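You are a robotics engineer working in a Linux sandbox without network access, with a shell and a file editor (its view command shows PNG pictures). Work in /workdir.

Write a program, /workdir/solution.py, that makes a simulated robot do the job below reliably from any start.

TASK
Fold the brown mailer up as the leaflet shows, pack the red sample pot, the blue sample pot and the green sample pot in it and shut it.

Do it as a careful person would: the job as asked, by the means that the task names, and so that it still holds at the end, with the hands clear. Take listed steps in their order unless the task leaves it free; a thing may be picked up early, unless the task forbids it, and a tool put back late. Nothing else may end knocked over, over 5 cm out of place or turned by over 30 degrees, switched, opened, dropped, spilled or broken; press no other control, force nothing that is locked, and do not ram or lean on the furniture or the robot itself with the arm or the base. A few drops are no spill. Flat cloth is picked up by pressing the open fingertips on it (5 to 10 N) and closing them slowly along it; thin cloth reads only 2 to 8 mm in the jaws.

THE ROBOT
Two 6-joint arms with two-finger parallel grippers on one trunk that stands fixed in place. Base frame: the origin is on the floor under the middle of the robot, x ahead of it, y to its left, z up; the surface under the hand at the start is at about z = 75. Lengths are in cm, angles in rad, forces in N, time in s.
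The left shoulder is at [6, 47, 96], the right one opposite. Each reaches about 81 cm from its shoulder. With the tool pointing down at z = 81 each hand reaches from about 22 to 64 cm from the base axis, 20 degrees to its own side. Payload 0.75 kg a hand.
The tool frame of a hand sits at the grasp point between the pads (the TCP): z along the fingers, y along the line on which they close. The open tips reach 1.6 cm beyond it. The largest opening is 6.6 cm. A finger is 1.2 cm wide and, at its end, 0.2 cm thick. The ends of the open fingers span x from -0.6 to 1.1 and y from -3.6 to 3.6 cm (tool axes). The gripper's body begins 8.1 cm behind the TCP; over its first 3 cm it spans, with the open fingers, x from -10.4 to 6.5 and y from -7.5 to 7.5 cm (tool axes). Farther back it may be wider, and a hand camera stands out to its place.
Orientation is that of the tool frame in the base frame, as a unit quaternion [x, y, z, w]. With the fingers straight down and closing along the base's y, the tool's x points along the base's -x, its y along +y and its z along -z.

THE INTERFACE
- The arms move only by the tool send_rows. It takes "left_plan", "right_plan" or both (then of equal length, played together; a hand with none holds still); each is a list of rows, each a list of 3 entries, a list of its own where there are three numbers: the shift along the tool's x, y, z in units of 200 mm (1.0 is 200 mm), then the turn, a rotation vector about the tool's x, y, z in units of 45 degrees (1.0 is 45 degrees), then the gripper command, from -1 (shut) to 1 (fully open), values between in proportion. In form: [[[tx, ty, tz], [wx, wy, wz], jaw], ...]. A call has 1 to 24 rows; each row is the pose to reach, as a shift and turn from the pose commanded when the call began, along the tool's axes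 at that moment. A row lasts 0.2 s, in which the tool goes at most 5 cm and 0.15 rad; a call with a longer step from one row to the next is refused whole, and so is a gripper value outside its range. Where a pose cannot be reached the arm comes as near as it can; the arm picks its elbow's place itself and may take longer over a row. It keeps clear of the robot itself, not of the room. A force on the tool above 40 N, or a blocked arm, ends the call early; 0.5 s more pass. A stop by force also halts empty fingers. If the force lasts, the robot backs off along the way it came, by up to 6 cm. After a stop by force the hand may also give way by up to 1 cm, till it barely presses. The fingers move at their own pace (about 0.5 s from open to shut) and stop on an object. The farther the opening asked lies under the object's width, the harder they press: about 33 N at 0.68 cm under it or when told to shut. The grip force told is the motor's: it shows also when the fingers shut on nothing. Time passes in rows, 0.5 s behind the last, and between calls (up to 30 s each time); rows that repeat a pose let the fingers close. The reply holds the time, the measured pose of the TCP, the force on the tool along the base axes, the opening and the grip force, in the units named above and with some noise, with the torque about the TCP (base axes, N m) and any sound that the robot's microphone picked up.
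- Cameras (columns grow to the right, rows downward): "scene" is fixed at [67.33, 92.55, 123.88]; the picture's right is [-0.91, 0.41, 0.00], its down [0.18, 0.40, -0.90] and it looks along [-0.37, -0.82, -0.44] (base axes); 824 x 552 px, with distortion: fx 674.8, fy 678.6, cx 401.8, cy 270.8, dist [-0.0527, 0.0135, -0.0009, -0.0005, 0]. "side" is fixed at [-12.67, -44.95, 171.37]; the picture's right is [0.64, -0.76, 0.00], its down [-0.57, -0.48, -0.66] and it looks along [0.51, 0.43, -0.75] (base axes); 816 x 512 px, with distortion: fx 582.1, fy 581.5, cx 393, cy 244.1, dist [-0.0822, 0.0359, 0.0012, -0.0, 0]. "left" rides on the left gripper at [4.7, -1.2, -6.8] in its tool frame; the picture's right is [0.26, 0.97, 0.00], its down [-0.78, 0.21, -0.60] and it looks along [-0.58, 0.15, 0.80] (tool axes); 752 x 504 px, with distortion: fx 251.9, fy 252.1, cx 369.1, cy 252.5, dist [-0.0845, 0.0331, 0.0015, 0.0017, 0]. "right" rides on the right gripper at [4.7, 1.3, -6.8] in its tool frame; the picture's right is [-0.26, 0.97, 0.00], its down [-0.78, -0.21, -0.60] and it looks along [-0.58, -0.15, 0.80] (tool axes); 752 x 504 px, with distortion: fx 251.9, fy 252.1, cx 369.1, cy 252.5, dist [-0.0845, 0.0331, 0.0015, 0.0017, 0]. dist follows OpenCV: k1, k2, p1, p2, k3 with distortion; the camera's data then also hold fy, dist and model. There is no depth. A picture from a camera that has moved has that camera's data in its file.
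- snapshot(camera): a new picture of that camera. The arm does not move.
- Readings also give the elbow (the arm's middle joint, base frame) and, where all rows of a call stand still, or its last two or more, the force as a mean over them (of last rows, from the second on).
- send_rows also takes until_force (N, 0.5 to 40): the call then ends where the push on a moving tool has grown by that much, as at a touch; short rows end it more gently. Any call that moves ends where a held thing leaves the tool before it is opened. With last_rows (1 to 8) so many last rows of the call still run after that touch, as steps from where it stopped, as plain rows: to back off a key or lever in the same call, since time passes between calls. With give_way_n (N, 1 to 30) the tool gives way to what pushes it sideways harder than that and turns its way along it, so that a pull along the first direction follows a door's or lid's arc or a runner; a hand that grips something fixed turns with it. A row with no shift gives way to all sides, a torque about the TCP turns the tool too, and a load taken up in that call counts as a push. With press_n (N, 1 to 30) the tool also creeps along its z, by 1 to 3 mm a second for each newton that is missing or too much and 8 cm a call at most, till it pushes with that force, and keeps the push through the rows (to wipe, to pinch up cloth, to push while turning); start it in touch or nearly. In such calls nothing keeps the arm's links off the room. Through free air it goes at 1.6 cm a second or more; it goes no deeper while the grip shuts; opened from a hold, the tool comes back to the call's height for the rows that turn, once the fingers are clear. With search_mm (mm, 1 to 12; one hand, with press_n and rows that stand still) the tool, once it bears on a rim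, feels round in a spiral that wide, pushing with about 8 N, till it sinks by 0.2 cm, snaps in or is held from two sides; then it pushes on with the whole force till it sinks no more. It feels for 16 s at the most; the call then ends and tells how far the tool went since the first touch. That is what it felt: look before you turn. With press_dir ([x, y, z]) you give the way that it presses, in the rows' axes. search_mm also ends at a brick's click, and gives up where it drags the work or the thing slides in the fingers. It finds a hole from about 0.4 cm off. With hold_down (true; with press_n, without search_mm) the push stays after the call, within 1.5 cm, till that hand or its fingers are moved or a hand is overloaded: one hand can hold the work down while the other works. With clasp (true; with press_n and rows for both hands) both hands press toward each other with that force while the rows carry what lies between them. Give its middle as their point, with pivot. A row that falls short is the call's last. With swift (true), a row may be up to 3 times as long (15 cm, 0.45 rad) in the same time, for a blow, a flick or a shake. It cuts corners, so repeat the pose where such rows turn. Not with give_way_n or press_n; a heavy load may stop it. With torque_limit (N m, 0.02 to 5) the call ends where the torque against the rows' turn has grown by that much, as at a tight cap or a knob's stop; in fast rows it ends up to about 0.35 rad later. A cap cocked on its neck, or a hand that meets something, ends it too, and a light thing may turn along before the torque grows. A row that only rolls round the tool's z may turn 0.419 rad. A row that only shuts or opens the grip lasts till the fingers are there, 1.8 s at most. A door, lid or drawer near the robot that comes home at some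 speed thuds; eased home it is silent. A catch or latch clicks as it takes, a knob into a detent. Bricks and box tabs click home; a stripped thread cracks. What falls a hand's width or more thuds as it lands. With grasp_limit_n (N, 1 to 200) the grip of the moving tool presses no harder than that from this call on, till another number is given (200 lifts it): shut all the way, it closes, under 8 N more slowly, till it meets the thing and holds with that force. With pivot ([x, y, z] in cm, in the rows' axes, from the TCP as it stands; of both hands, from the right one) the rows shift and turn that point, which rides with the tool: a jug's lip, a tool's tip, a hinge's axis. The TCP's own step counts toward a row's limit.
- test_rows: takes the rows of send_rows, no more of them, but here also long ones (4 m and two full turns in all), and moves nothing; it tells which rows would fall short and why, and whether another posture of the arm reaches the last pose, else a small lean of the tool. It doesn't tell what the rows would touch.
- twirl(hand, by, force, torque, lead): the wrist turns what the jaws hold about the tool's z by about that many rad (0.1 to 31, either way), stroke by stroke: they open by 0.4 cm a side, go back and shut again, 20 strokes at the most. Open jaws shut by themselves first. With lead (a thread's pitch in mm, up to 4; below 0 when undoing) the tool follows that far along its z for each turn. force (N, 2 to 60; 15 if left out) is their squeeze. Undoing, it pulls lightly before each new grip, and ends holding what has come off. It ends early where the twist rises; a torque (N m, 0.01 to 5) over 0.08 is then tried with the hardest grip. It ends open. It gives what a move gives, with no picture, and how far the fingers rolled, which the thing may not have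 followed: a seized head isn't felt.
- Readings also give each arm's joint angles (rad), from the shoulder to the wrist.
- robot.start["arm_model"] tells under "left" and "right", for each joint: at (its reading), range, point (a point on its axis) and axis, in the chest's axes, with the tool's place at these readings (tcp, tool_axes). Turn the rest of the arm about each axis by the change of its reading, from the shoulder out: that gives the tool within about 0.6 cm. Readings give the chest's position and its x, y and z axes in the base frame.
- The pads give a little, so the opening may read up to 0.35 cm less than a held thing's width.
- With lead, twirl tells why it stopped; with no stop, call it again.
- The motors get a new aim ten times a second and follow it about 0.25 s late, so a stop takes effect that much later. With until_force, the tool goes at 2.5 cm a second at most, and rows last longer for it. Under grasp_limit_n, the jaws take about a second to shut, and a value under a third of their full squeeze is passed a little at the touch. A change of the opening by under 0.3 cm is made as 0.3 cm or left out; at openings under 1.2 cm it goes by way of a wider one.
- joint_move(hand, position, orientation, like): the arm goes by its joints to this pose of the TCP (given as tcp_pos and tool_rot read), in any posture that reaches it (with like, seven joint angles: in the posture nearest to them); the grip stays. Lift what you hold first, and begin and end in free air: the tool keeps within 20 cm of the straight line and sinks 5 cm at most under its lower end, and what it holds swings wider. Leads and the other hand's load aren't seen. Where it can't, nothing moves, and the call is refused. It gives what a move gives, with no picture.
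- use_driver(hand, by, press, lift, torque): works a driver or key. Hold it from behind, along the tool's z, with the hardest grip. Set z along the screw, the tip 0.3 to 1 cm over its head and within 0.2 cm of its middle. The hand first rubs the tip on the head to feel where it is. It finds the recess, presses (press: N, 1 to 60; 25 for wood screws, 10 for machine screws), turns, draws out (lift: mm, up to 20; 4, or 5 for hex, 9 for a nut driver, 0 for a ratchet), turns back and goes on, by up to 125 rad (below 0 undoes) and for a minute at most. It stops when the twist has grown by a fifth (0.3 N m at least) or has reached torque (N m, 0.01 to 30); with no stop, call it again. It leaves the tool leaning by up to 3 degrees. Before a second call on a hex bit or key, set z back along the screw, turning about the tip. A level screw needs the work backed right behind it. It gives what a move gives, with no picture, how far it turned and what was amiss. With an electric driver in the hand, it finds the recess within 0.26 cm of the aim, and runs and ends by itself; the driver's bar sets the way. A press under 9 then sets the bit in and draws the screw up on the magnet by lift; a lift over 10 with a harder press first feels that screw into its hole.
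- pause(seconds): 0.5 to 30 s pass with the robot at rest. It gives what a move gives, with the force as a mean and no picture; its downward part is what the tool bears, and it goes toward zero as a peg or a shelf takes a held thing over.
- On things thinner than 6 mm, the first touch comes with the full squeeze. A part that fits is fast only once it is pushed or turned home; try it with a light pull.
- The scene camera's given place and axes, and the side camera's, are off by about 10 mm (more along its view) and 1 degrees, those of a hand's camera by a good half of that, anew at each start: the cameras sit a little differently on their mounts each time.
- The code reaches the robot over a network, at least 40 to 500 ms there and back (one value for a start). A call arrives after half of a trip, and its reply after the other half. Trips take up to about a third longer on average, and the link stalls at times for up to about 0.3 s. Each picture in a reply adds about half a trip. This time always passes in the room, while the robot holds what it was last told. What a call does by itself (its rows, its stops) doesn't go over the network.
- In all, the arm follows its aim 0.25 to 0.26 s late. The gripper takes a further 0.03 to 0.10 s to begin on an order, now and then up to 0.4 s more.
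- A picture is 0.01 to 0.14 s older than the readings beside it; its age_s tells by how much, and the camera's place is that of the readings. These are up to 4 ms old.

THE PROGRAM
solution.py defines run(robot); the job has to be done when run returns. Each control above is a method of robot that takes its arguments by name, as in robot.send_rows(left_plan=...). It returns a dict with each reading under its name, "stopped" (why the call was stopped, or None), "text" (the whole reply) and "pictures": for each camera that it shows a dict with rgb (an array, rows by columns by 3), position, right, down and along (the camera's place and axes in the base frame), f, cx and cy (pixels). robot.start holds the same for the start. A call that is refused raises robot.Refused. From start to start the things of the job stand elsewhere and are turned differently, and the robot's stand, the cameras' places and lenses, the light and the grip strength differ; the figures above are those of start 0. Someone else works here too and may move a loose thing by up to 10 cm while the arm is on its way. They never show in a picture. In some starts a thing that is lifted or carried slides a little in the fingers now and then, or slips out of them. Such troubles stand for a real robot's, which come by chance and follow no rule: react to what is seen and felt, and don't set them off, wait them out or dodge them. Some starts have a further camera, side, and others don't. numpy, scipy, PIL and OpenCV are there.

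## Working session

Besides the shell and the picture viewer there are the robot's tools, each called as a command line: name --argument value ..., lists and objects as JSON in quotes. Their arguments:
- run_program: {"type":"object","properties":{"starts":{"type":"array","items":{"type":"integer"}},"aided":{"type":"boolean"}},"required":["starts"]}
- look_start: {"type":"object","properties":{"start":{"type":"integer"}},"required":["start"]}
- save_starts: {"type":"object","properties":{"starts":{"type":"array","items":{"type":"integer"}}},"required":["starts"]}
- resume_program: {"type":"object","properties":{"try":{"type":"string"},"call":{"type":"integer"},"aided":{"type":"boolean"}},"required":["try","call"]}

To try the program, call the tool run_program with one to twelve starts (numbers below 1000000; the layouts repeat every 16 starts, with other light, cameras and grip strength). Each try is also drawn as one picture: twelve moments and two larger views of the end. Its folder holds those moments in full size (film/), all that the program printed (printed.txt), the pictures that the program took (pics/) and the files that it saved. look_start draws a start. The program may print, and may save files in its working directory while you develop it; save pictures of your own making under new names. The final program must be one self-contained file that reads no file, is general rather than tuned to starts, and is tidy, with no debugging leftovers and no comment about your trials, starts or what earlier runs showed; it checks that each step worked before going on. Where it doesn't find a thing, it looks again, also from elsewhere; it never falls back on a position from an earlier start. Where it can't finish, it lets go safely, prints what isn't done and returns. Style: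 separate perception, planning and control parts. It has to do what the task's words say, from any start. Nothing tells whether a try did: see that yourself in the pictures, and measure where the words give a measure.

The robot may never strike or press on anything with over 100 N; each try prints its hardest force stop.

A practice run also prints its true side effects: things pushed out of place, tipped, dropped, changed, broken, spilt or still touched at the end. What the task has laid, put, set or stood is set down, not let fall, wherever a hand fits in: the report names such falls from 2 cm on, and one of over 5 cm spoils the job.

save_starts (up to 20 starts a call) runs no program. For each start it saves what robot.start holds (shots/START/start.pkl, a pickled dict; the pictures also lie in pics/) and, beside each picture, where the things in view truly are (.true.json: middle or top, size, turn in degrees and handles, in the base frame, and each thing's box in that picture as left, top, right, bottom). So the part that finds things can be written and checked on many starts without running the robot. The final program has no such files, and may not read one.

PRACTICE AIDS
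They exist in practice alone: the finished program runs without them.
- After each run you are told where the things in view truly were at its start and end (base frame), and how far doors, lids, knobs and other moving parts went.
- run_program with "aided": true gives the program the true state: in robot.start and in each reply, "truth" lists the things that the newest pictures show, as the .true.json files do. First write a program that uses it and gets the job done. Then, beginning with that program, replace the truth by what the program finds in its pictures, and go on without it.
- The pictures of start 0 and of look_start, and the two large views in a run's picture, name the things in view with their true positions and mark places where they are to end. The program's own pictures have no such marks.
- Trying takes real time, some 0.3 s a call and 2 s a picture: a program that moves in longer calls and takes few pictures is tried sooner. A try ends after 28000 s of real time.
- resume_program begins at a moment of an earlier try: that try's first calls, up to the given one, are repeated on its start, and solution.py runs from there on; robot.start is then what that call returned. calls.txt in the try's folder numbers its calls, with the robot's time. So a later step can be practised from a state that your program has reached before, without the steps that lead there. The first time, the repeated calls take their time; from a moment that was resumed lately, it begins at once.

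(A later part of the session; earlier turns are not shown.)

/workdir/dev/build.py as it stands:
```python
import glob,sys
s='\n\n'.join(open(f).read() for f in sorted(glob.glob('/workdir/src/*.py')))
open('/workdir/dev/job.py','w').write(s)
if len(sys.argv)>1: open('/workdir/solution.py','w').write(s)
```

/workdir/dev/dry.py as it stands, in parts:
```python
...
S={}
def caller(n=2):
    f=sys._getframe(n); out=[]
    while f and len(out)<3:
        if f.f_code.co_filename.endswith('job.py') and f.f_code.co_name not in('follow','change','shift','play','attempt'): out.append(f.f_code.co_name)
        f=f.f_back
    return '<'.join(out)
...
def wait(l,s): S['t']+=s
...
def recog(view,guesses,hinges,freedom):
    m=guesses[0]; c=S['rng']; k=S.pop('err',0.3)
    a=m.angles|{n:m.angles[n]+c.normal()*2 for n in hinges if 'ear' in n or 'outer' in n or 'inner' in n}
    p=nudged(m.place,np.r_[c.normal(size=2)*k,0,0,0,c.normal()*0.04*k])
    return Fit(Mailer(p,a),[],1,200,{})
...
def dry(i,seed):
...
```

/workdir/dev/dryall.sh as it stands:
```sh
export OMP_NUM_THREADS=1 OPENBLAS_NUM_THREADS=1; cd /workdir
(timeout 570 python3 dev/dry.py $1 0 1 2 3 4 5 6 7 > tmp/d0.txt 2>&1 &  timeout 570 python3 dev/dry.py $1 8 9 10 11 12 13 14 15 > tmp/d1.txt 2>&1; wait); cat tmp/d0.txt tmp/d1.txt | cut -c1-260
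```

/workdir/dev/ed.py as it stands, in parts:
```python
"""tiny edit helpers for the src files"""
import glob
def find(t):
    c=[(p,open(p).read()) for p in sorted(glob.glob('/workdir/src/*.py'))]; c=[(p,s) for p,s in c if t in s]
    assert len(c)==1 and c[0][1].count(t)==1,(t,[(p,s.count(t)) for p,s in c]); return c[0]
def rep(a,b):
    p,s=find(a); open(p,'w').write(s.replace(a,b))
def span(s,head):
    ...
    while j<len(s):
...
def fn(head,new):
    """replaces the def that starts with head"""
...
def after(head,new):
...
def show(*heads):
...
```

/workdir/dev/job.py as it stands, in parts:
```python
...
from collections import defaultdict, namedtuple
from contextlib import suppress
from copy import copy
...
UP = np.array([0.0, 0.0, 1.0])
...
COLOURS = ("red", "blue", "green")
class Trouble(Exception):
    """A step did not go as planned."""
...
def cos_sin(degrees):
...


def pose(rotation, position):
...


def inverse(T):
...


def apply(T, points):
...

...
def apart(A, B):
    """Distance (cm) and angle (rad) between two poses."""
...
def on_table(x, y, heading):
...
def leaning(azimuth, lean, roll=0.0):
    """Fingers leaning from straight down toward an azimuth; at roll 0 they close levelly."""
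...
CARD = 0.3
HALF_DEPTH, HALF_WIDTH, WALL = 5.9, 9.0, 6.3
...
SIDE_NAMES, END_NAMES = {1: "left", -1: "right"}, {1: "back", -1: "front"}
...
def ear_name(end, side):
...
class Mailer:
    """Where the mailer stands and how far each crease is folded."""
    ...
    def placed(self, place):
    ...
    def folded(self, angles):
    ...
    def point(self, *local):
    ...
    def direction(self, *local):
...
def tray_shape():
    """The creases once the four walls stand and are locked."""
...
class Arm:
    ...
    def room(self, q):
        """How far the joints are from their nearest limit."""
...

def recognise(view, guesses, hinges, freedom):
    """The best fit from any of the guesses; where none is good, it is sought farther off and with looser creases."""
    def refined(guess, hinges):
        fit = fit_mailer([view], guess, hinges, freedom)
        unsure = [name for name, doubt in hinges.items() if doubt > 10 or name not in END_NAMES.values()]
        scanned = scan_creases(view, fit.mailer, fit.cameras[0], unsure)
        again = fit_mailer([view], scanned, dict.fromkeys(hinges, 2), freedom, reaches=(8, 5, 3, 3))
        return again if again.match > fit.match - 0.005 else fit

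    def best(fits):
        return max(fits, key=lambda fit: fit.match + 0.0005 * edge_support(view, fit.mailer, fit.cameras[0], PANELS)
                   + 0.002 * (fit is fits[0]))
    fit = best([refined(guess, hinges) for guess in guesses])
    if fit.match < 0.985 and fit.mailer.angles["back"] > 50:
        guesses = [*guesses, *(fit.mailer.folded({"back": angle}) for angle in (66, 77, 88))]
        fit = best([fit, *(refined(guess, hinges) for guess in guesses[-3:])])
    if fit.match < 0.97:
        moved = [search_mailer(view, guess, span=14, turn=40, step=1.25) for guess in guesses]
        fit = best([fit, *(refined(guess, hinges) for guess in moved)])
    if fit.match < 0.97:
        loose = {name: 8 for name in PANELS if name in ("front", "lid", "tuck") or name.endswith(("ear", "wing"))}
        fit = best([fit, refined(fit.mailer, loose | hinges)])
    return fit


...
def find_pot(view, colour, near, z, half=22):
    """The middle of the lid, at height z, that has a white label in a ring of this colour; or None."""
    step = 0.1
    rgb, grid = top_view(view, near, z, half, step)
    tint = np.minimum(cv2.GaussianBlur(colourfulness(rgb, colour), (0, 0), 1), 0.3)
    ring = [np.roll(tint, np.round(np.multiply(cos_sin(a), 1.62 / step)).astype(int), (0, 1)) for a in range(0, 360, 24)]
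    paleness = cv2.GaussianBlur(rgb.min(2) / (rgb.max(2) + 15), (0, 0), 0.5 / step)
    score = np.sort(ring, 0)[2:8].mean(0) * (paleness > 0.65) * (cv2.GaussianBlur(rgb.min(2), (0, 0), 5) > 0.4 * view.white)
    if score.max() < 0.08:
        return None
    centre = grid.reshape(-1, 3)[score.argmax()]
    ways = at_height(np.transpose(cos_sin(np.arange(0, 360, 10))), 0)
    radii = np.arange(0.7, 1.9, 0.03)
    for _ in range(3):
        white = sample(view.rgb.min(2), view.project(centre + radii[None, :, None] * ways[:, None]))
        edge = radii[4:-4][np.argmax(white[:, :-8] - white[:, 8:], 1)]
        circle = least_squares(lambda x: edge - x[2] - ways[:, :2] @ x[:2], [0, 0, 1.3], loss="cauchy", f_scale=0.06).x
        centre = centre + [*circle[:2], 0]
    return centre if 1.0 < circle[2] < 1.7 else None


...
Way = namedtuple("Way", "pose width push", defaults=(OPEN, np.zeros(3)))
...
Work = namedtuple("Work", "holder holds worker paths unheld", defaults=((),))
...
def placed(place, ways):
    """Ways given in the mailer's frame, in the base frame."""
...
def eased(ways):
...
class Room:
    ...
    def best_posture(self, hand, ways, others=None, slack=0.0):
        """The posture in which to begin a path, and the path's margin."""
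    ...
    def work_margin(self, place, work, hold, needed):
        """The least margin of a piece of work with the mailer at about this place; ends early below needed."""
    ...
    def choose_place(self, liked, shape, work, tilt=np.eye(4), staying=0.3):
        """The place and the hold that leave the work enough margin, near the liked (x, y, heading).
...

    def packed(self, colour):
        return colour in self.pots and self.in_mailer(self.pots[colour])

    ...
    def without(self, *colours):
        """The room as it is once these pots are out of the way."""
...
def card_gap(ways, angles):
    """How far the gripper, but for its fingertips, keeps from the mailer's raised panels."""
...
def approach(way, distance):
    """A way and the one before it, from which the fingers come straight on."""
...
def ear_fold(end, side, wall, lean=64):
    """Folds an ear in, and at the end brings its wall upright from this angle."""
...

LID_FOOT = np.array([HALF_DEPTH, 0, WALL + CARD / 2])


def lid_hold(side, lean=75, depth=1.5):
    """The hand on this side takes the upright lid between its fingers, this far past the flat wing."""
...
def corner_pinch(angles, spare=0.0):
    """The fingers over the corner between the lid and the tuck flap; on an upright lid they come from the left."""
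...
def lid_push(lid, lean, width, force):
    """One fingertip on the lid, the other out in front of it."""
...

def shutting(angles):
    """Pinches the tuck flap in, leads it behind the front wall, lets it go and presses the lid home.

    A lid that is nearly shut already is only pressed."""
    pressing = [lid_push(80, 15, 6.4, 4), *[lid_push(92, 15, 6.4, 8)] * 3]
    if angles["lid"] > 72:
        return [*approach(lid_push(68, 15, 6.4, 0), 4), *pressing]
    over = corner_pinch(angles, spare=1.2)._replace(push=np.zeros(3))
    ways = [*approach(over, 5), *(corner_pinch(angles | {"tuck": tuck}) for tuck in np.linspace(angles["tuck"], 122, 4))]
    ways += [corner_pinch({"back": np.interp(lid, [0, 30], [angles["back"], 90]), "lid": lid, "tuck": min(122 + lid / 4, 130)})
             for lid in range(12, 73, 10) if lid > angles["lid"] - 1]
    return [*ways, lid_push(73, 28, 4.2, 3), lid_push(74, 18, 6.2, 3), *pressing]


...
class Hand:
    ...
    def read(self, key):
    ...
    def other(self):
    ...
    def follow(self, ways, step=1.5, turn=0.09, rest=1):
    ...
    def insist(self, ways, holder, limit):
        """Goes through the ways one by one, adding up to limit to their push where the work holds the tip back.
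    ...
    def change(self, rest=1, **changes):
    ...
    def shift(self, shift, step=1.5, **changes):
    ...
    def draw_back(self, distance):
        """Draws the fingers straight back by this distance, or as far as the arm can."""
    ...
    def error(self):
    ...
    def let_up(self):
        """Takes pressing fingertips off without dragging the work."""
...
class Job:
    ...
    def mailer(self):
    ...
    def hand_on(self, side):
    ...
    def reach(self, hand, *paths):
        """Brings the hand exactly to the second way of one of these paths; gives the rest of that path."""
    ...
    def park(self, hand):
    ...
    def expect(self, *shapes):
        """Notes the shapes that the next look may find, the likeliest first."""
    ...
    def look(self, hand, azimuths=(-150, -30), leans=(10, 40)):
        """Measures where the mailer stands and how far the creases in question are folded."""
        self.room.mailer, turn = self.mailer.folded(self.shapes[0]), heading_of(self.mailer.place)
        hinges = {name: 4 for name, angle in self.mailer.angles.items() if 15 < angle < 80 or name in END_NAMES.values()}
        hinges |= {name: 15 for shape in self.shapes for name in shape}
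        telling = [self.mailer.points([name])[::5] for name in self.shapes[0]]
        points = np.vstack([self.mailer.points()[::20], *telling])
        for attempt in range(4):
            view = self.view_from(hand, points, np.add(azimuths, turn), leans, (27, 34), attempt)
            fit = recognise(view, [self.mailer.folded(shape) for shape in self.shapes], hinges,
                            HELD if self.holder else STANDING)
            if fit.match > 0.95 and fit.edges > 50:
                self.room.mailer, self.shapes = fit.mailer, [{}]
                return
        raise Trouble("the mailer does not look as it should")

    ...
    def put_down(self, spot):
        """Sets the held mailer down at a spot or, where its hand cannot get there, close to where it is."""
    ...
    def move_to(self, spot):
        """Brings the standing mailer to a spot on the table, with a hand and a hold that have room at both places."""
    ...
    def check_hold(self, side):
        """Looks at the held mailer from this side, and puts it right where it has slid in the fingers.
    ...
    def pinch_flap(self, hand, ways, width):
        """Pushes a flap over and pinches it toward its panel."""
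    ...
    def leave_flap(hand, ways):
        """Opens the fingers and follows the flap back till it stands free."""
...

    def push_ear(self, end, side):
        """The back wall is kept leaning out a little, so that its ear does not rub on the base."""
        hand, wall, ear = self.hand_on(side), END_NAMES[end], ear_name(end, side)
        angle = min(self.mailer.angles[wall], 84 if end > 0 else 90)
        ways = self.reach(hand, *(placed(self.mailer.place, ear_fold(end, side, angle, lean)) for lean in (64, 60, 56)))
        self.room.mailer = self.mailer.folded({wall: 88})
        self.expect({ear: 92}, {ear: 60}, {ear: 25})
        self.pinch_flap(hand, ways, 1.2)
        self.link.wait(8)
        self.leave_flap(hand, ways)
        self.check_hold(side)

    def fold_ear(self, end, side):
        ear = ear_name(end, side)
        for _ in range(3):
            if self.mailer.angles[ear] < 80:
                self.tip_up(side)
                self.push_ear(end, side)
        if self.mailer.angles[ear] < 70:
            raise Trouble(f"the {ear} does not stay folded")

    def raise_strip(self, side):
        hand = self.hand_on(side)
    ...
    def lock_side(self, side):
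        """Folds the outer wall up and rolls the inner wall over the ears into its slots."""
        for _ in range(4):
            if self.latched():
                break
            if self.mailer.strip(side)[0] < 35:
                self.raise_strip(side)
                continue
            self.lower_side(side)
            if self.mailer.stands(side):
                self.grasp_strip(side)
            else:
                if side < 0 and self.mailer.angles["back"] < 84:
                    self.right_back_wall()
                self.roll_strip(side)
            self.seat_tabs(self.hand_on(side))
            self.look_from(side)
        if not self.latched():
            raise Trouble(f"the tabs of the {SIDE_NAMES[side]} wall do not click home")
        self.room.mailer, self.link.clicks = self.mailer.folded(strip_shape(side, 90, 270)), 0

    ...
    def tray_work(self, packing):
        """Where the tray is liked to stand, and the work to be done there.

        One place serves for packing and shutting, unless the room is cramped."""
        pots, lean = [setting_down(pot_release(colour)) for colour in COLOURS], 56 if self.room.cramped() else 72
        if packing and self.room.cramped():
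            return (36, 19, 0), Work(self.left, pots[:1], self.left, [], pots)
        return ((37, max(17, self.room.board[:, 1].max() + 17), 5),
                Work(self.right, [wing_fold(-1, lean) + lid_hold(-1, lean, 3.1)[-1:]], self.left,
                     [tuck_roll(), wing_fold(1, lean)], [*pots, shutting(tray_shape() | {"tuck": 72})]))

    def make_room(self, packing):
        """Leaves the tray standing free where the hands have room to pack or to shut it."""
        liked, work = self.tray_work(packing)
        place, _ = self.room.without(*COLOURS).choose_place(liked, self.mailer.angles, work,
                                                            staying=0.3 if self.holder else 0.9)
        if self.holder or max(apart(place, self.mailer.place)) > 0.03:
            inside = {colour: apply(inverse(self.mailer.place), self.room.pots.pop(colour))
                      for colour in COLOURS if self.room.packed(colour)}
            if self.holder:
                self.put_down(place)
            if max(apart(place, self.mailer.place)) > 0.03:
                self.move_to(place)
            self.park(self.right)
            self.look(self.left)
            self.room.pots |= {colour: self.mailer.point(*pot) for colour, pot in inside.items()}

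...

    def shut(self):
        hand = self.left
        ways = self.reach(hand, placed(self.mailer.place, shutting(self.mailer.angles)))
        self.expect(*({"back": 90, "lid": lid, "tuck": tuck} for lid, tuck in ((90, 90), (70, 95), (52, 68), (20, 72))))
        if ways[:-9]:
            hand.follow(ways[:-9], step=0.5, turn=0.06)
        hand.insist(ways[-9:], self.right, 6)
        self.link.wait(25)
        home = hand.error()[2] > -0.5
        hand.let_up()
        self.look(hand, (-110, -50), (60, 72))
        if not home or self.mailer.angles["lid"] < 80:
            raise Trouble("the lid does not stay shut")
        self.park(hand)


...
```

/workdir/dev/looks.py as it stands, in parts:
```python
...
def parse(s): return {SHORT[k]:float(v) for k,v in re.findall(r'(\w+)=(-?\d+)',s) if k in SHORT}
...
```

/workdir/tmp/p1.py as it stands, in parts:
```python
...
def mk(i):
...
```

```bash
cd /workdir; cp -r src tmp/src_078; cat > tmp/e1.py <<'E'
import sys; sys.path.insert(0,'/workdir/dev')
from ed import *
rep('from contextlib import suppress','from contextlib import contextmanager, suppress')
fn('def shutting(angles):','''
def letting_in():
    """Lets the tuck flap go behind the front wall, while one finger keeps the lid down."""
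    return [lid_push(72, 28, 4.2, 3), lid_push(73, 18, 6.2, 3)]


def pressing():
    return [lid_push(80, 15, 6.4, 4), lid_push(90, 15, 6.4, 8), *[lid_push(92, 15, 6.4, 8)] * 3]


def over_corner(angles):
    return approach(corner_pinch(angles, spare=1.2)._replace(push=np.zeros(3)), 5)


def tucking(angles):
    """Pinches the tuck flap of the upright lid in and leads it down behind the front wall."""
    ways = [corner_pinch(angles | {"tuck": tuck}) for tuck in np.linspace(angles["tuck"], 120, 4)]
    ways += [corner_pinch({"back": np.interp(lid, [0, 30], [angles["back"], 90]), "lid": lid, "tuck": 120})
             for lid in range(10, 71, 10)]
    return [*over_corner(angles), *ways, *letting_in()]


def braced_tucking(angles):
    """The same with a lid that hangs half shut: the fingers push toward its crease, in line with the bracing hand."""
    first, highest = min(angles["lid"] + 3, 60), min(angles["lid"] + 3, 48)
    stations = [*np.linspace((first, angles["tuck"], 0), (first, max(angles["tuck"], 85), 4), 4),
                *np.linspace((first, max(angles["tuck"], 85), 4), (highest, 120, 8.5), 5)[1:],
                *np.linspace((highest, 120, 8.5), (68, 120, 6), 4)[1:], *((70, 120, force) for force in (4.5, 3, 1.5))]
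    ways = over_corner(angles | {"lid": first})
    for lid, tuck, force in stations:
        c, s = cos_sin(lid)
        ways.append(corner_pinch(angles | {"lid": lid, "tuck": tuck})._replace(push=force * np.array([s, 0, -c])))
    return [*ways, *letting_in()]


def braces():
    """Ways for the right hand's shut fingertips to stand behind the back wall."""
    return [approach(Way(BRACED @ pose(leaning(azimuth, lean, roll), [HALF_DEPTH + 0.6, 0, 5.0]), 0.0), 5)
            for azimuth, lean, roll in product((120, 135), (55, 68, 40), (0, 180))]
''')
rep('''LID_FOOT = np.array([HALF_DEPTH, 0, WALL + CARD / 2])
''','''LID_FOOT = np.array([HALF_DEPTH, 0, WALL + CARD / 2])
# How far the line on which both hands push at a half shut lid lies from the mailer's middle.
BRACED = pose(np.eye(3), [0, -4.0, 0])
''')
rep('[*pots, shutting(tray_shape() | {"tuck": 72})]))','[*pots, tucking(tray_shape() | {"tuck": 72}) + pressing()]))')
after('    def packed(self, colour):','''
    @contextmanager
    def pots_riding(self):
        """Within this, the packed pots count as part of the mailer and go where it goes."""
        inside = {colour: apply(inverse(self.mailer.place), self.pots.pop(colour))
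                  for colour in COLOURS if self.packed(colour)}
        try:
            yield
        finally:
            self.pots |= {colour: self.mailer.point(*pot) for colour, pot in inside.items()}
''')
fn('    def make_room(self, packing):','''
    def make_room(self, packing):
        """Leaves the tray standing free where the hands have room to pack or to shut it."""
        liked, work = self.tray_work(packing)
        place, _ = self.room.without(*COLOURS).choose_place(liked, self.mailer.angles, work,
                                                            staying=0.3 if self.holder else 0.9)
        if self.holder or max(apart(place, self.mailer.place)) > 0.03:
            with self.room.pots_riding():
                if self.holder:
                    self.put_down(place)
                if max(apart(place, self.mailer.place)) > 0.03:
                    self.move_to(place)
                self.park(self.right)
            self.look(self.left)
''')
rep('''                self.room.mailer, self.shapes = fit.mailer, [{}]
                return
''','''                with self.room.pots_riding():
                    self.room.mailer, self.shapes = fit.mailer, [{}]
                return
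''')
fn('    def push_ear(self, end, side):','''
    def push_ear(self, end, side):
        """The back wall is kept leaning out a little, so that its ear does not rub on the base.

        While no side wall backs it, a fresh ear would tip it in and jam: that ear is first only bent half way."""
        hand, wall, ear = self.hand_on(side), END_NAMES[end], ear_name(end, side)
        angle = min(self.mailer.angles[wall], 84 if end > 0 else 90)
        ways = self.reach(hand, *(placed(self.mailer.place, ear_fold(end, side, angle, lean)) for lean in (64, 60, 56)))
        self.room.mailer = self.mailer.folded({wall: 88})
        if (end, side) == (1, -1) and self.mailer.angles[ear] < 10:
            self.expect({ear: 30}, {ear: 55}, {ear: 0})
            hand.insist(ways[:8], hand.other(), 4)
            self.link.wait(15)
            hand.follow(eased(ways[7:2:-1]), step=0.5)
            hand.draw_back(5)
        else:
            self.expect({ear: 92}, {ear: 60}, {ear: 25})
            self.pinch_flap(hand, ways, 1.2)
            self.link.wait(8)
            self.leave_flap(hand, ways)
        self.check_hold(side)
''')
rep('''        for _ in range(3):
            if self.mailer.angles[ear] < 80:''','''        for _ in range(4):
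            if self.mailer.angles[ear] < 80:''')
fn('    def shut(self):','''
    def tuck_in_braced(self):
        """Tucks a half shut lid in, while the right hand bears the push from behind; gives the ways to press it home."""
        place, backward = self.mailer.place, self.mailer.direction(1, 0, 0)
        path = placed(BRACED, braced_tucking(self.mailer.angles) + pressing())
        work = Work(self.right, braces(), self.left, [path])
        brace = max(work.holds, key=lambda hold: min(self.room.work_margin(place, work, hold, 0.0),
                                                     card_gap(hold, self.mailer.angles), 0.6))
        self.park(self.left)
        self.reach(self.right, placed(place, brace))
        ways = self.reach(self.left, placed(place, path))
        for way in ways[:-len(pressing())]:
            self.right.change(push=-backward * max(way.push @ backward, 0), rest=0)
            self.left.follow([way], step=0.5, turn=0.06, rest=0)
        self.right.draw_back(6)
        return ways[-len(pressing()):]

    def shut(self):
        """Leads the tuck flap in behind the front wall, and holds the lid down till its crease has yielded."""
        hand, place, angles = self.left, self.mailer.place, self.mailer.angles
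        self.expect(*({"back": 90, "lid": lid, "tuck": tuck} for lid, tuck in ((90, 90), (70, 95), (54, 64), (35, 72), (5, 72))))
        if angles["lid"] < 20:
            ways = self.reach(hand, placed(place, tucking(angles) + pressing()))
        elif angles["lid"] < 70:
            ways = self.tuck_in_braced()
        else:
            ways = self.reach(hand, placed(place, approach(lid_push(68, 15, 6.4, 0), 4) + pressing()))
        hand.follow(ways[:-3], step=0.5, turn=0.06)
        hand.insist(ways[-3:], self.right, 6)
        self.link.wait(25)
        home = hand.error()[2] > -0.5
        hand.let_up()
        self.room.mailer = self.mailer.folded({"lid": 54, "tuck": 64})
        self.park(self.right)
        self.look(hand, (-110, -50), (60, 72))
        if not home or self.mailer.angles["lid"] < 80:
            raise Trouble("the lid does not stay shut")
        self.park(hand)
''')
E
python3 tmp/e1.py && python3 dev/build.py && cat > tmp/g1.py <<'E'
import sys; sys.path.insert(0,'/workdir/dev'); sys.path.insert(0,'/workdir/tmp')
import dry
from dry import *
# brace feasibility over tray places
j=mk(0); j.room.pots={}
ang=tray_shape()|{'lid':55,'tuck':64,'left wing':103,'right wing':103}
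path=placed(BRACED,braced_tucking(ang)+pressing())
work=Work(j.right,braces(),j.left,[path])
print('card',[round(card_gap(h,ang),1) for h in work.holds])
for spot in [(35.5,15.9,2),(37.3,17,8),(35.4,22.6,-4),(37,20,5),(39,18,5),(41,18,0),(33,14,-10),(33,24,10),(40,22,0)]:
    p=on_table(*spot); j.room.mailer=Mailer(p,ang)
    print(spot,[round(j.room.work_margin(p,work,h,-5),1) for h in work.holds], 'left alone',round(j.room.best_posture(j.left,placed(p,path))[1],1))
E
python3 tmp/g1.py
```

```text
card [np.float64(0.5), np.float64(0.5), np.float64(0.6), np.float64(0.6), np.float64(0.6), np.float64(0.6), np.float64(1.1), np.float64(1.2), np.float64(1.3), np.float64(1.3), np.float64(1.0), np.float64(1.1)]
(35.5, 15.9, 2) [-inf, -inf, -inf, -inf, -inf, -inf, -inf, -inf, -inf, -inf, -inf, -inf] left alone 3.2
(37.3, 17, 8) [-inf, -inf, -inf, -inf, -inf, -inf, -inf, -inf, -inf, -inf, -inf, -inf] left alone 4.3
(35.4, 22.6, -4) [-inf, -inf, -inf, -inf, -inf, -inf, -inf, -inf, -inf, -inf, -inf, -inf] left alone 3.0
(37, 20, 5) [-inf, -inf, -inf, -inf, -inf, -inf, -inf, -inf, -inf, -inf, -inf, -inf] left alone 3.9
(39, 18, 5) [-inf, -inf, -inf, -inf, -inf, -inf, -inf, -inf, -inf, -inf, -inf, -inf] left alone 4.1
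(41, 18, 0) [-inf, -inf, -inf, -inf, -inf, -inf, -inf, -inf, -inf, -inf, -inf, -inf] left alone 3.9
(33, 14, -10) [np.float64(0.8), np.float64(0.5), np.float64(-1.3), np.float64(-1.5), np.float64(0.6), np.float64(0.8), -inf, -inf, -inf, -inf, -inf, -inf] left alone 1.9
(33, 24, 10) [-inf, -inf, -inf, -inf, -inf, -inf, -inf, -inf, -inf, -inf, -inf, -inf] left alone 2.6
(40, 22, 0) [-inf, -inf, -inf, -inf, -inf, -inf, -inf, -inf, -inf, -inf, -inf, -inf] left alone 3.4
```

```bash
cd /workdir; cat > tmp/g1.py <<'E'
import sys; sys.path.insert(0,'/workdir/dev'); sys.path.insert(0,'/workdir/tmp')
import dry
from dry import *
j=mk(0); j.room.pots={}
ang=tray_shape()|{'lid':55,'tuck':64,'left wing':103,'right wing':103}
spots=[(35.5,15.9,2),(37.3,17,8),(35.4,22.6,-4),(37,20,5),(39,18,5),(33,24,10),(40,22,0)]
res=[]
for v,az,lean,roll in product((-4,-5.5,-7),(80,90,100,110),(35,50,62,75),(0,90,-90,180)):
    h=approach(Way(pose(leaning(az,lean,roll),[HALF_DEPTH+0.6,v,5.3]),0.0),5)
    c=card_gap(h,ang)
    if c<-0.4: continue
    ms=[]
    for spot in spots:
        p=on_table(*spot); j.room.mailer=Mailer(p,ang)
        ms.append(j.room.best_posture(j.right,placed(p,h))[1])
    res.append((sum(m>0 for m in ms),v,az,lean,roll,round(float(c),1),np.round(ms,1).tolist()))
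for v in (-4,-5.5,-7):
    for r in sorted([r for r in res if r[1]==v],key=lambda r:(-r[0],-r[5]))[:10]: print(r)
E
python3 tmp/g1.py; for d in runs/076_* runs/077_*; do grep "reach<shut" $d/trace.txt 2>/dev/null| head -1 | sed -e 's/.*| //' -e 's/ t0.*//'; done | tr '\n' ';'; python3 - <<'E'
import sys; sys.path.insert(0,'/workdir/dev'); sys.path.insert(0,'/workdir/tmp')
from p1 import *
j=mk(0); print(j.right.arm.limits, j.right.arm.shoulder)
E
```

```text
(np.int64(1), -4, 80, 35, -90, -0.3, [0.2, -inf, -inf, -inf, -inf, -inf, -inf])
(np.int64(1), -4, 80, 35, 180, -0.3, [0.2, -inf, -inf, -inf, -inf, -inf, -inf])
(np.int64(1), -4, 100, 50, -90, -0.4, [0.1, -inf, -inf, -inf, -inf, -inf, -inf])
(0, -4, 110, 35, 0, 0.5, [-inf, -inf, -inf, -inf, -inf, -inf, -inf])
(0, -4, 110, 35, 90, 0.4, [-inf, -inf, -inf, -inf, -inf, -inf, -inf])
(0, -4, 110, 35, 180, 0.4, [-inf, -inf, -inf, -inf, -inf, -inf, -inf])
(0, -4, 100, 35, 90, 0.3, [-inf, -inf, -inf, -inf, -inf, -inf, -inf])
(0, -4, 110, 35, -90, 0.3, [-inf, -inf, -inf, -inf, -inf, -inf, -inf])
(np.int64(0), -4, 90, 35, 90, 0.2, [-1.0, -inf, -inf, -inf, -inf, -inf, -inf])
(0, -4, 100, 35, 0, 0.2, [-inf, -inf, -inf, -inf, -inf, -inf, -inf])
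(np.int64(1), -5.5, 80, 35, 90, -0.2, [0.6, -inf, -inf, -inf, -inf, -inf, -inf])
(np.int64(1), -5.5, 90, 35, 180, -0.2, [0.2, -inf, -inf, -inf, -inf, -inf, -inf])
(np.int64(1), -5.5, 80, 35, 0, -0.3, [0.5, -inf, -inf, -inf, -inf, -inf, -inf])
(np.int64(1), -5.5, 80, 35, -90, -0.3, [0.8, -inf, -inf, -inf, -inf, -inf, -inf])
(np.int64(1), -5.5, 90, 35, -90, -0.3, [0.2, -inf, -inf, -inf, -inf, -inf, -inf])
(np.int64(1), -5.5, 100, 50, 90, -0.3, [0.3, -inf, -inf, -inf, -inf, -inf, -inf])
(np.int64(1), -5.5, 100, 50, -90, -0.3, [0.7, -inf, -inf, -inf, -inf, -inf, -inf])
(np.int64(1), -5.5, 100, 50, 0, -0.4, [0.4, -inf, -inf, -inf, -inf, -inf, -inf])
(np.int64(1), -5.5, 100, 50, 180, -0.4, [0.6, -inf, -inf, -inf, -inf, -inf, -inf])
(0, -5.5, 110, 35, 0, 0.5, [-inf, -inf, -inf, -inf, -inf, -inf, -inf])
(np.int64(7), -7, 80, 62, 90, -0.1, [2.9, 1.2, 1.9, 1.2, 1.3, 0.0, 0.4])
(np.int64(7), -7, 80, 62, 0, -0.2, [3.0, 1.6, 1.8, 1.3, 1.3, 0.1, 0.5])
(np.int64(7), -7, 80, 62, -90, -0.2, [3.2, 1.7, 1.8, 1.4, 1.5, 0.3, 0.6])
(np.int64(7), -7, 80, 62, 180, -0.3, [2.1, 1.4, 1.9, 1.4, 1.4, 0.2, 0.6])
(np.int64(6), -7, 80, 75, 0, -0.2, [1.7, 0.2, 1.7, 1.6, 0.7, -inf, 0.6])
(np.int64(6), -7, 80, 75, -90, -0.3, [0.7, 0.3, 0.7, 0.7, 0.7, -inf, 0.7])
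(np.int64(5), -7, 80, 50, 180, -0.0, [2.6, 1.1, 1.3, 0.6, 0.7, -inf, -0.5])
(np.int64(5), -7, 80, 50, 0, -0.2, [2.4, 0.9, 1.1, 0.4, 0.5, -inf, -inf])
(np.int64(5), -7, 80, 50, 90, -0.2, [2.4, 0.9, 1.2, 0.4, 0.5, -inf, -inf])
(np.int64(5), -7, 80, 50, -90, -0.2, [2.6, 1.1, 1.3, 0.6, 0.7, -inf, -0.5])
[35.9, 22.5] -4.0;[35.0, 16.2] -1.0;[36.0, 19.2] 2.0;[37.3, 15.4] 1.0;[36.9, 14.3] -2.0;[35.8, 16.4] 1.0;[35.5, 12.4] 14.0;[38.0, 18.0] 7.0;[37.3, 17.0] 8.0;[36.9, 16.2] 3.0;[38.0, 15.0] -2.0;[37.6, 15.4] 1.0;[37.2, 15.7] 2.0;[36.0, 15.8] 1.0;[37.8, 16.3] 0.0;[35.8, 16.1] -2.0;[[-3.05  3.05]
 [-1.82  1.22]
 [ 0.03  2.72]
 [-3.05  3.05]
 [-1.83  2.2 ]
 [-3.05  3.05]] [  6. -47.  96.]
```

```bash
cd /workdir; cat > tmp/e1.py <<'E'
import sys; sys.path.insert(0,'/workdir/dev')
from ed import *
rep('''# How far the line on which both hands push at a half shut lid lies from the mailer's middle.
BRACED = pose(np.eye(3), [0, -4.0, 0])
''','')
fn('def braced_tucking(angles):','''
def braced_tucking(angles):
    """The same with a lid that hangs half shut: the fingers work near its right end and push toward the braced corner."""
    first, highest, bent = min(angles["lid"] + 3, 60), min(angles["lid"] + 3, 48), max(angles["tuck"], 85)
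    stations = [*np.linspace((first, angles["tuck"], 0), (first, bent, 4), 4),
                *np.linspace((first, bent, 4), (highest, 120, 8.5), 5)[1:],
                *np.linspace((highest, 120, 8.5), (68, 120, 6), 4)[1:], *((70, 120, force) for force in (4.5, 3, 1.5))]
    ways = over_corner(angles | {"lid": first})
    for lid, tuck, force in stations:
        c, s = cos_sin(lid)
        ways.append(corner_pinch(angles | {"lid": lid, "tuck": tuck})._replace(push=force * np.array([s, -0.28 * s, -c])))
    return placed(pose(np.eye(3), [0, -5.5, 0]), [*ways, *letting_in(), *pressing()])
''')
fn('def braces():','''
def braces():
    """Ways to lay the right hand's shut fingers behind the tray's back right corner."""
    return [approach(Way(pose(leaning(80, lean, roll), [HALF_DEPTH + 0.9, -6.7, 3.8]), 0.0), 5)
            for lean, roll in product((62, 70, 54), (0, 180))]
''')
rep('''    return [*over_corner(angles), *ways, *letting_in()]
''','''    return [*over_corner(angles), *ways, *letting_in(), *pressing()]
''')
rep('tucking(tray_shape() | {"tuck": 72}) + pressing()]))','tucking(tray_shape() | {"tuck": 72})]))')
rep('placed(place, tucking(angles) + pressing())','placed(place, tucking(angles))')
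fn('    def tuck_in_braced(self):','''
    def tuck_in_braced(self):
        """Tucks a half shut lid in, while the right hand bears the push from behind; gives the ways to press it home."""
        place, path, rest = self.mailer.place, braced_tucking(self.mailer.angles), len(pressing())
        work = Work(self.right, braces(), self.left, [path])
        brace = max(work.holds, key=lambda hold: min(self.room.work_margin(place, work, hold, 0.0), 0.6))
        self.park(self.left)
        self.reach(self.right, placed(place, brace))
        ways = self.reach(self.left, placed(place, path))
        for way in ways[:-rest]:
            self.right.change(push=-way.push * [1, 1, 0], rest=0)
            self.left.follow([way], step=0.5, turn=0.06, rest=0)
        self.right.draw_back(6)
        return ways[-rest:]
''')
E
python3 tmp/e1.py && python3 dev/build.py && cat > tmp/g1.py <<'E'
import sys; sys.path.insert(0,'/workdir/dev'); sys.path.insert(0,'/workdir/tmp')
import dry
from dry import *
j=mk(0); j.room.pots={}
ang=tray_shape()|{'lid':55,'tuck':64,'left wing':103,'right wing':103}
path=braced_tucking(ang)
work=Work(j.right,braces(),j.left,[path])
print('card',[round(float(card_gap(h,ang)),1) for h in work.holds])
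for spot in [(35.5,15.9,2),(37.3,17,8),(35.4,22.6,-4),(37,20,5),(39,18,5),(41,18,0),(35.5,12.4,14),(38,18,7),(36,19.2,2),(33,14,-10),(40,22,0)]:
    p=on_table(*spot); j.room.mailer=Mailer(p,ang)
    print(spot,[round(float(j.room.work_margin(p,work,h,-5)),1) for h in work.holds], 'left alone',round(j.room.best_posture(j.left,placed(p,path))[1],1))
for w in path: print(w.pose[:3,3].round(1),round(w.width,1),w.push.round(1),w.pose[:3,2].round(2))
E
python3 tmp/g1.py
```

```text
card [-0.6, -0.8, -0.7, -0.6, -0.7, -0.5]
(35.5, 15.9, 2) [2.3, 0.6, 1.1, -1.7, 2.3, 2.3] left alone 3.3
(37.3, 17, 8) [1.4, 0.6, 0.8, -1.7, 1.0, 1.1] left alone 4.0
(35.4, 22.6, -4) [1.8, 0.6, 1.1, -1.7, 1.3, 1.4] left alone 2.9
(37, 20, 5) [1.0, 0.6, 1.1, -1.7, 0.5, 0.7] left alone 4.0
(39, 18, 5) [1.1, 0.6, 1.0, -1.7, 0.6, 0.8] left alone 4.0
(41, 18, 0) [1.2, 0.6, 1.1, -1.7, 0.7, 0.9] left alone 3.7
(35.5, 12.4, 14) [-1.2, -1.5, -2.3, -2.5, 0.2, -0.2] left alone 3.2
(38, 18, 7) [1.0, 0.6, 1.1, -1.7, 0.6, 0.7] left alone 4.1
(36, 19.2, 2) [1.9, 0.6, 1.1, -1.7, 1.5, 1.6] left alone 3.5
(33, 14, -10) [0.7, 0.6, 0.7, -1.7, 0.7, 0.7] left alone 1.7
(40, 22, 0) [0.1, 0.3, -inf, -inf, -inf, -inf] left alone 3.6
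[-3.8 -5.1 15.9] 6.6 [0. 0. 0.] [ 0.   -0.08 -1.  ]
[-3.8 -5.5 10.9] 6.6 [0. 0. 0.] [ 0.   -0.08 -1.  ]
[-3.8 -5.5 10.9] 5.6 [0. 0. 0.] [ 0.   -0.08 -1.  ]
[-3.7 -5.5 10.8] 5.4 [ 1.1 -0.3 -0.7] [ 0.06 -0.08 -1.  ]
[-3.6 -5.5 10.6] 5.2 [ 2.3 -0.6 -1.4] [ 0.12 -0.08 -0.99]
[-3.4 -5.5 10.5] 4.9 [ 3.4 -0.9 -2.1] [ 0.18 -0.08 -0.98]
[-3.1 -5.5 10.8] 4.6 [ 4.2 -1.2 -2.9] [ 0.21 -0.11 -0.97]
[-2.7 -5.5 11. ] 4.2 [ 5.  -1.4 -3.8] [ 0.24 -0.13 -0.96]
[-2.2 -5.5 11.3] 3.9 [ 5.7 -1.6 -4.7] [ 0.27 -0.16 -0.95]
[-1.8 -5.5 11.5] 3.5 [ 6.3 -1.8 -5.7] [ 0.3  -0.19 -0.93]
[-2.3 -5.5 10.6] 3.5 [ 6.3 -1.8 -4.4] [ 0.41 -0.12 -0.9 ]
[-2.7 -5.5  9.6] 3.5 [ 6.  -1.7 -3.3] [ 0.52 -0.04 -0.85]
[-3.1 -5.5  8.6] 3.5 [ 5.6 -1.6 -2.2] [ 0.62  0.   -0.79]
[-3.1 -5.5  8.3] 3.5 [ 4.2 -1.2 -1.5] [ 0.64  0.   -0.77]
[-3.1 -5.5  8.3] 3.5 [ 2.8 -0.8 -1. ] [ 0.64  0.   -0.77]
[-3.1 -5.5  8.3] 3.5 [ 1.4 -0.4 -0.5] [ 0.64  0.   -0.77]
[-3.8 -5.5  8.2] 4.2 [-0.9  0.  -2.9] [ 0.47  0.   -0.88]
[-4.9 -5.5  8. ] 6.2 [-0.9  0.  -2.9] [ 0.31  0.   -0.95]
[-5.3 -5.5  7.2] 6.4 [-0.7  0.  -3.9] [ 0.26  0.   -0.97]
[-5.4 -5.5  5.8] 6.4 [-0.  0. -8.] [ 0.26  0.   -0.97]
[-5.4 -5.5  5.5] 6.4 [ 0.3  0.  -8. ] [ 0.26  0.   -0.97]
[-5.4 -5.5  5.5] 6.4 [ 0.3  0.  -8. ] [ 0.26  0.   -0.97]
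[-5.4 -5.5  5.5] 6.4 [ 0.3  0.  -8. ] [ 0.26  0.   -0.97]
```

```bash
cd /workdir; cat > tmp/e1.py <<'E'
import sys; sys.path.insert(0,'/workdir/dev')
from ed import *
rep('[HALF_DEPTH + 0.9, -6.7, 3.8]','[HALF_DEPTH + 1.8, -6.7, 3.8]')
rep('''        self.room.mailer = self.mailer.folded({"lid": 54, "tuck": 64})
        self.park(self.right)
        self.look(hand, (-110, -50), (60, 72))
''','''        hand.shift(5 * UP)
        self.room.mailer = self.mailer.folded(sprung)
        self.park(self.right)
        self.park(hand)
        self.look(hand, (-110, -50), (60, 72))
''')
rep('''        hand, place, angles = self.left, self.mailer.place, self.mailer.angles
        self.expect(*({"back": 90, "lid": lid, "tuck": tuck} for lid, tuck in ((90, 90), (70, 95), (54, 64), (35, 72), (5, 72))))
''','''        hand, place, angles = self.left, self.mailer.place, self.mailer.angles
        shapes = [{"back": 90, "lid": lid, "tuck": tuck} for lid, tuck in ((90, 90), (54, 64), (70, 95), (35, 72), (5, 72))]
        self.expect(*shapes)
''')
rep('self.mailer.folded(sprung)','self.mailer.folded(shapes[1])')
show('def recognise(')
E
python3 tmp/e1.py && python3 dev/build.py && python3 - <<'E'
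s=open('/workdir/dev/dry.py').read()
if 'FAILSHUT' not in s:
    s=s.replace("    m=guesses[0]; c=S['rng']","    m=guesses[1] if 'shut' in caller() and 'F' not in S['n'] and os.environ.get('FAILSHUT') else guesses[0]\n    if m is not guesses[0]: S['n']+='F'\n    c=S['rng']")
    open('/workdir/dev/dry.py','w').write(s)
E
FAILSHUT=1 bash dev/dryall.sh 1
```

```text
def recognise(view, guesses, hinges, freedom):
    """The best fit from any of the guesses; where none is good, it is sought farther off and with looser creases."""
    def refined(guess, hinges):
        fit = fit_mailer([view], guess, hinges, freedom)
        unsure = [name for name, doubt in hinges.items() if doubt > 10 or name not in END_NAMES.values()]
        scanned = scan_creases(view, fit.mailer, fit.cameras[0], unsure)
        again = fit_mailer([view], scanned, dict.fromkeys(hinges, 2), freedom, reaches=(8, 5, 3, 3))
        return again if again.match > fit.match - 0.005 else fit

    def best(fits):
        return max(fits, key=lambda fit: fit.match + 0.0005 * edge_support(view, fit.mailer, fit.cameras[0], PANELS)
                   + 0.002 * (fit is fits[0]))
    fit = best([refined(guess, hinges) for guess in guesses])
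    if fit.match < 0.985 and fit.mailer.angles["back"] > 50:
        guesses = [*guesses, *(fit.mailer.folded({"back": angle}) for angle in (66, 77, 88))]
        fit = best([fit, *(refined(guess, hinges) for guess in guesses[-3:])])
    if fit.match < 0.97:
        moved = [search_mailer(view, guess, span=14, turn=40, step=1.25) for guess in guesses]
        fit = best([fit, *(refined(guess, hinges) for guess in moved)])
    if fit.match < 0.97:
        loose = {name: 8 for name in PANELS if name in ("front", "lid", "tuck") or name.endswith(("ear", "wing"))}
        fit = best([fit, refined(fit.mailer, loose | hinges)])
    return fit

0 t=1500 cpu=54 ddtHGGF  
  s14 the lid does not stay shut  at [35. 23. -5.]
1 t=1504 cpu=26 dtHGF  
  s14 the lid does not stay shut  at [36. 16. -2.]
2 t=1384 cpu=43 dtHF  
  s14 the lid does not stay shut  at [37. 16. -1.]
3 t=1399 cpu=29 dtHF  
  s14 the lid does not stay shut  at [38. 16.  7.]
4 t=1551 cpu=97 ddddddtHF  
  s14 the lid does not stay shut  at [35. 13. 11.]
5 t=1488 cpu=36 dtGHF  
  s14 the lid does not stay shut  at [37. 17.  6.]
6 t=2044 cpu=21 dtGHGHHHGHHGF  
  s6 the tabs of the right wall do not click home  at [34. 16. 12.] 
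  s6 the tabs of the right wall do not click home  at [34. 14. 10.] 
  s14 the lid does not stay shut  at [36. 18.  3.]
7 t=1517 cpu=40 ddtHGF  
  s14 the lid does not stay shut  at [38. 14. -1.]
8 t=1429 cpu=33 ddtGGF  
  s14 the lid does not stay shut  at [34. 22. -7.]
9 t=1401 cpu=21 ddtGF  
  s14 the lid does not stay shut  at [35. 15. -4.]
10 t=1357 cpu=20 dtGF  
  s14 the lid does not stay shut  at [35. 14. -5.]
11 t=1916 cpu=49 dtHHHHGHHF  
  s9 the tabs of the left wall do not click home  at [38. 12. 25.] 
  s14 the lid does not stay shut  at [37. 16.  6.]
12 t=1419 cpu=22 tHF  
  s14 the lid does not stay shut  at [37. 16. -1.]
13 t=1370 cpu=24 dtF  
  s14 the lid does not stay shut  at [36. 15.  2.]
14 t=1348 cpu=19 dtF  
  s14 the lid does not stay shut  at [37. 16. -1.]
15 t=1447 cpu=39 ddtHF  
  s14 the lid does not stay shut  at [37. 16.  5.]
```

```bash
cd /workdir; python3 dev/build.py x; python3 -m pyflakes solution.py 2>&1 | head; python3 -c "import ast;ast.parse(open('solution.py').read())"; wc -l solution.py; grep -n "open(\|pickle\|truth" solution.py; cp solution.py dev/sol_079.py
```

```text
python3.13: No module named pyflakes
2597 solution.py
```

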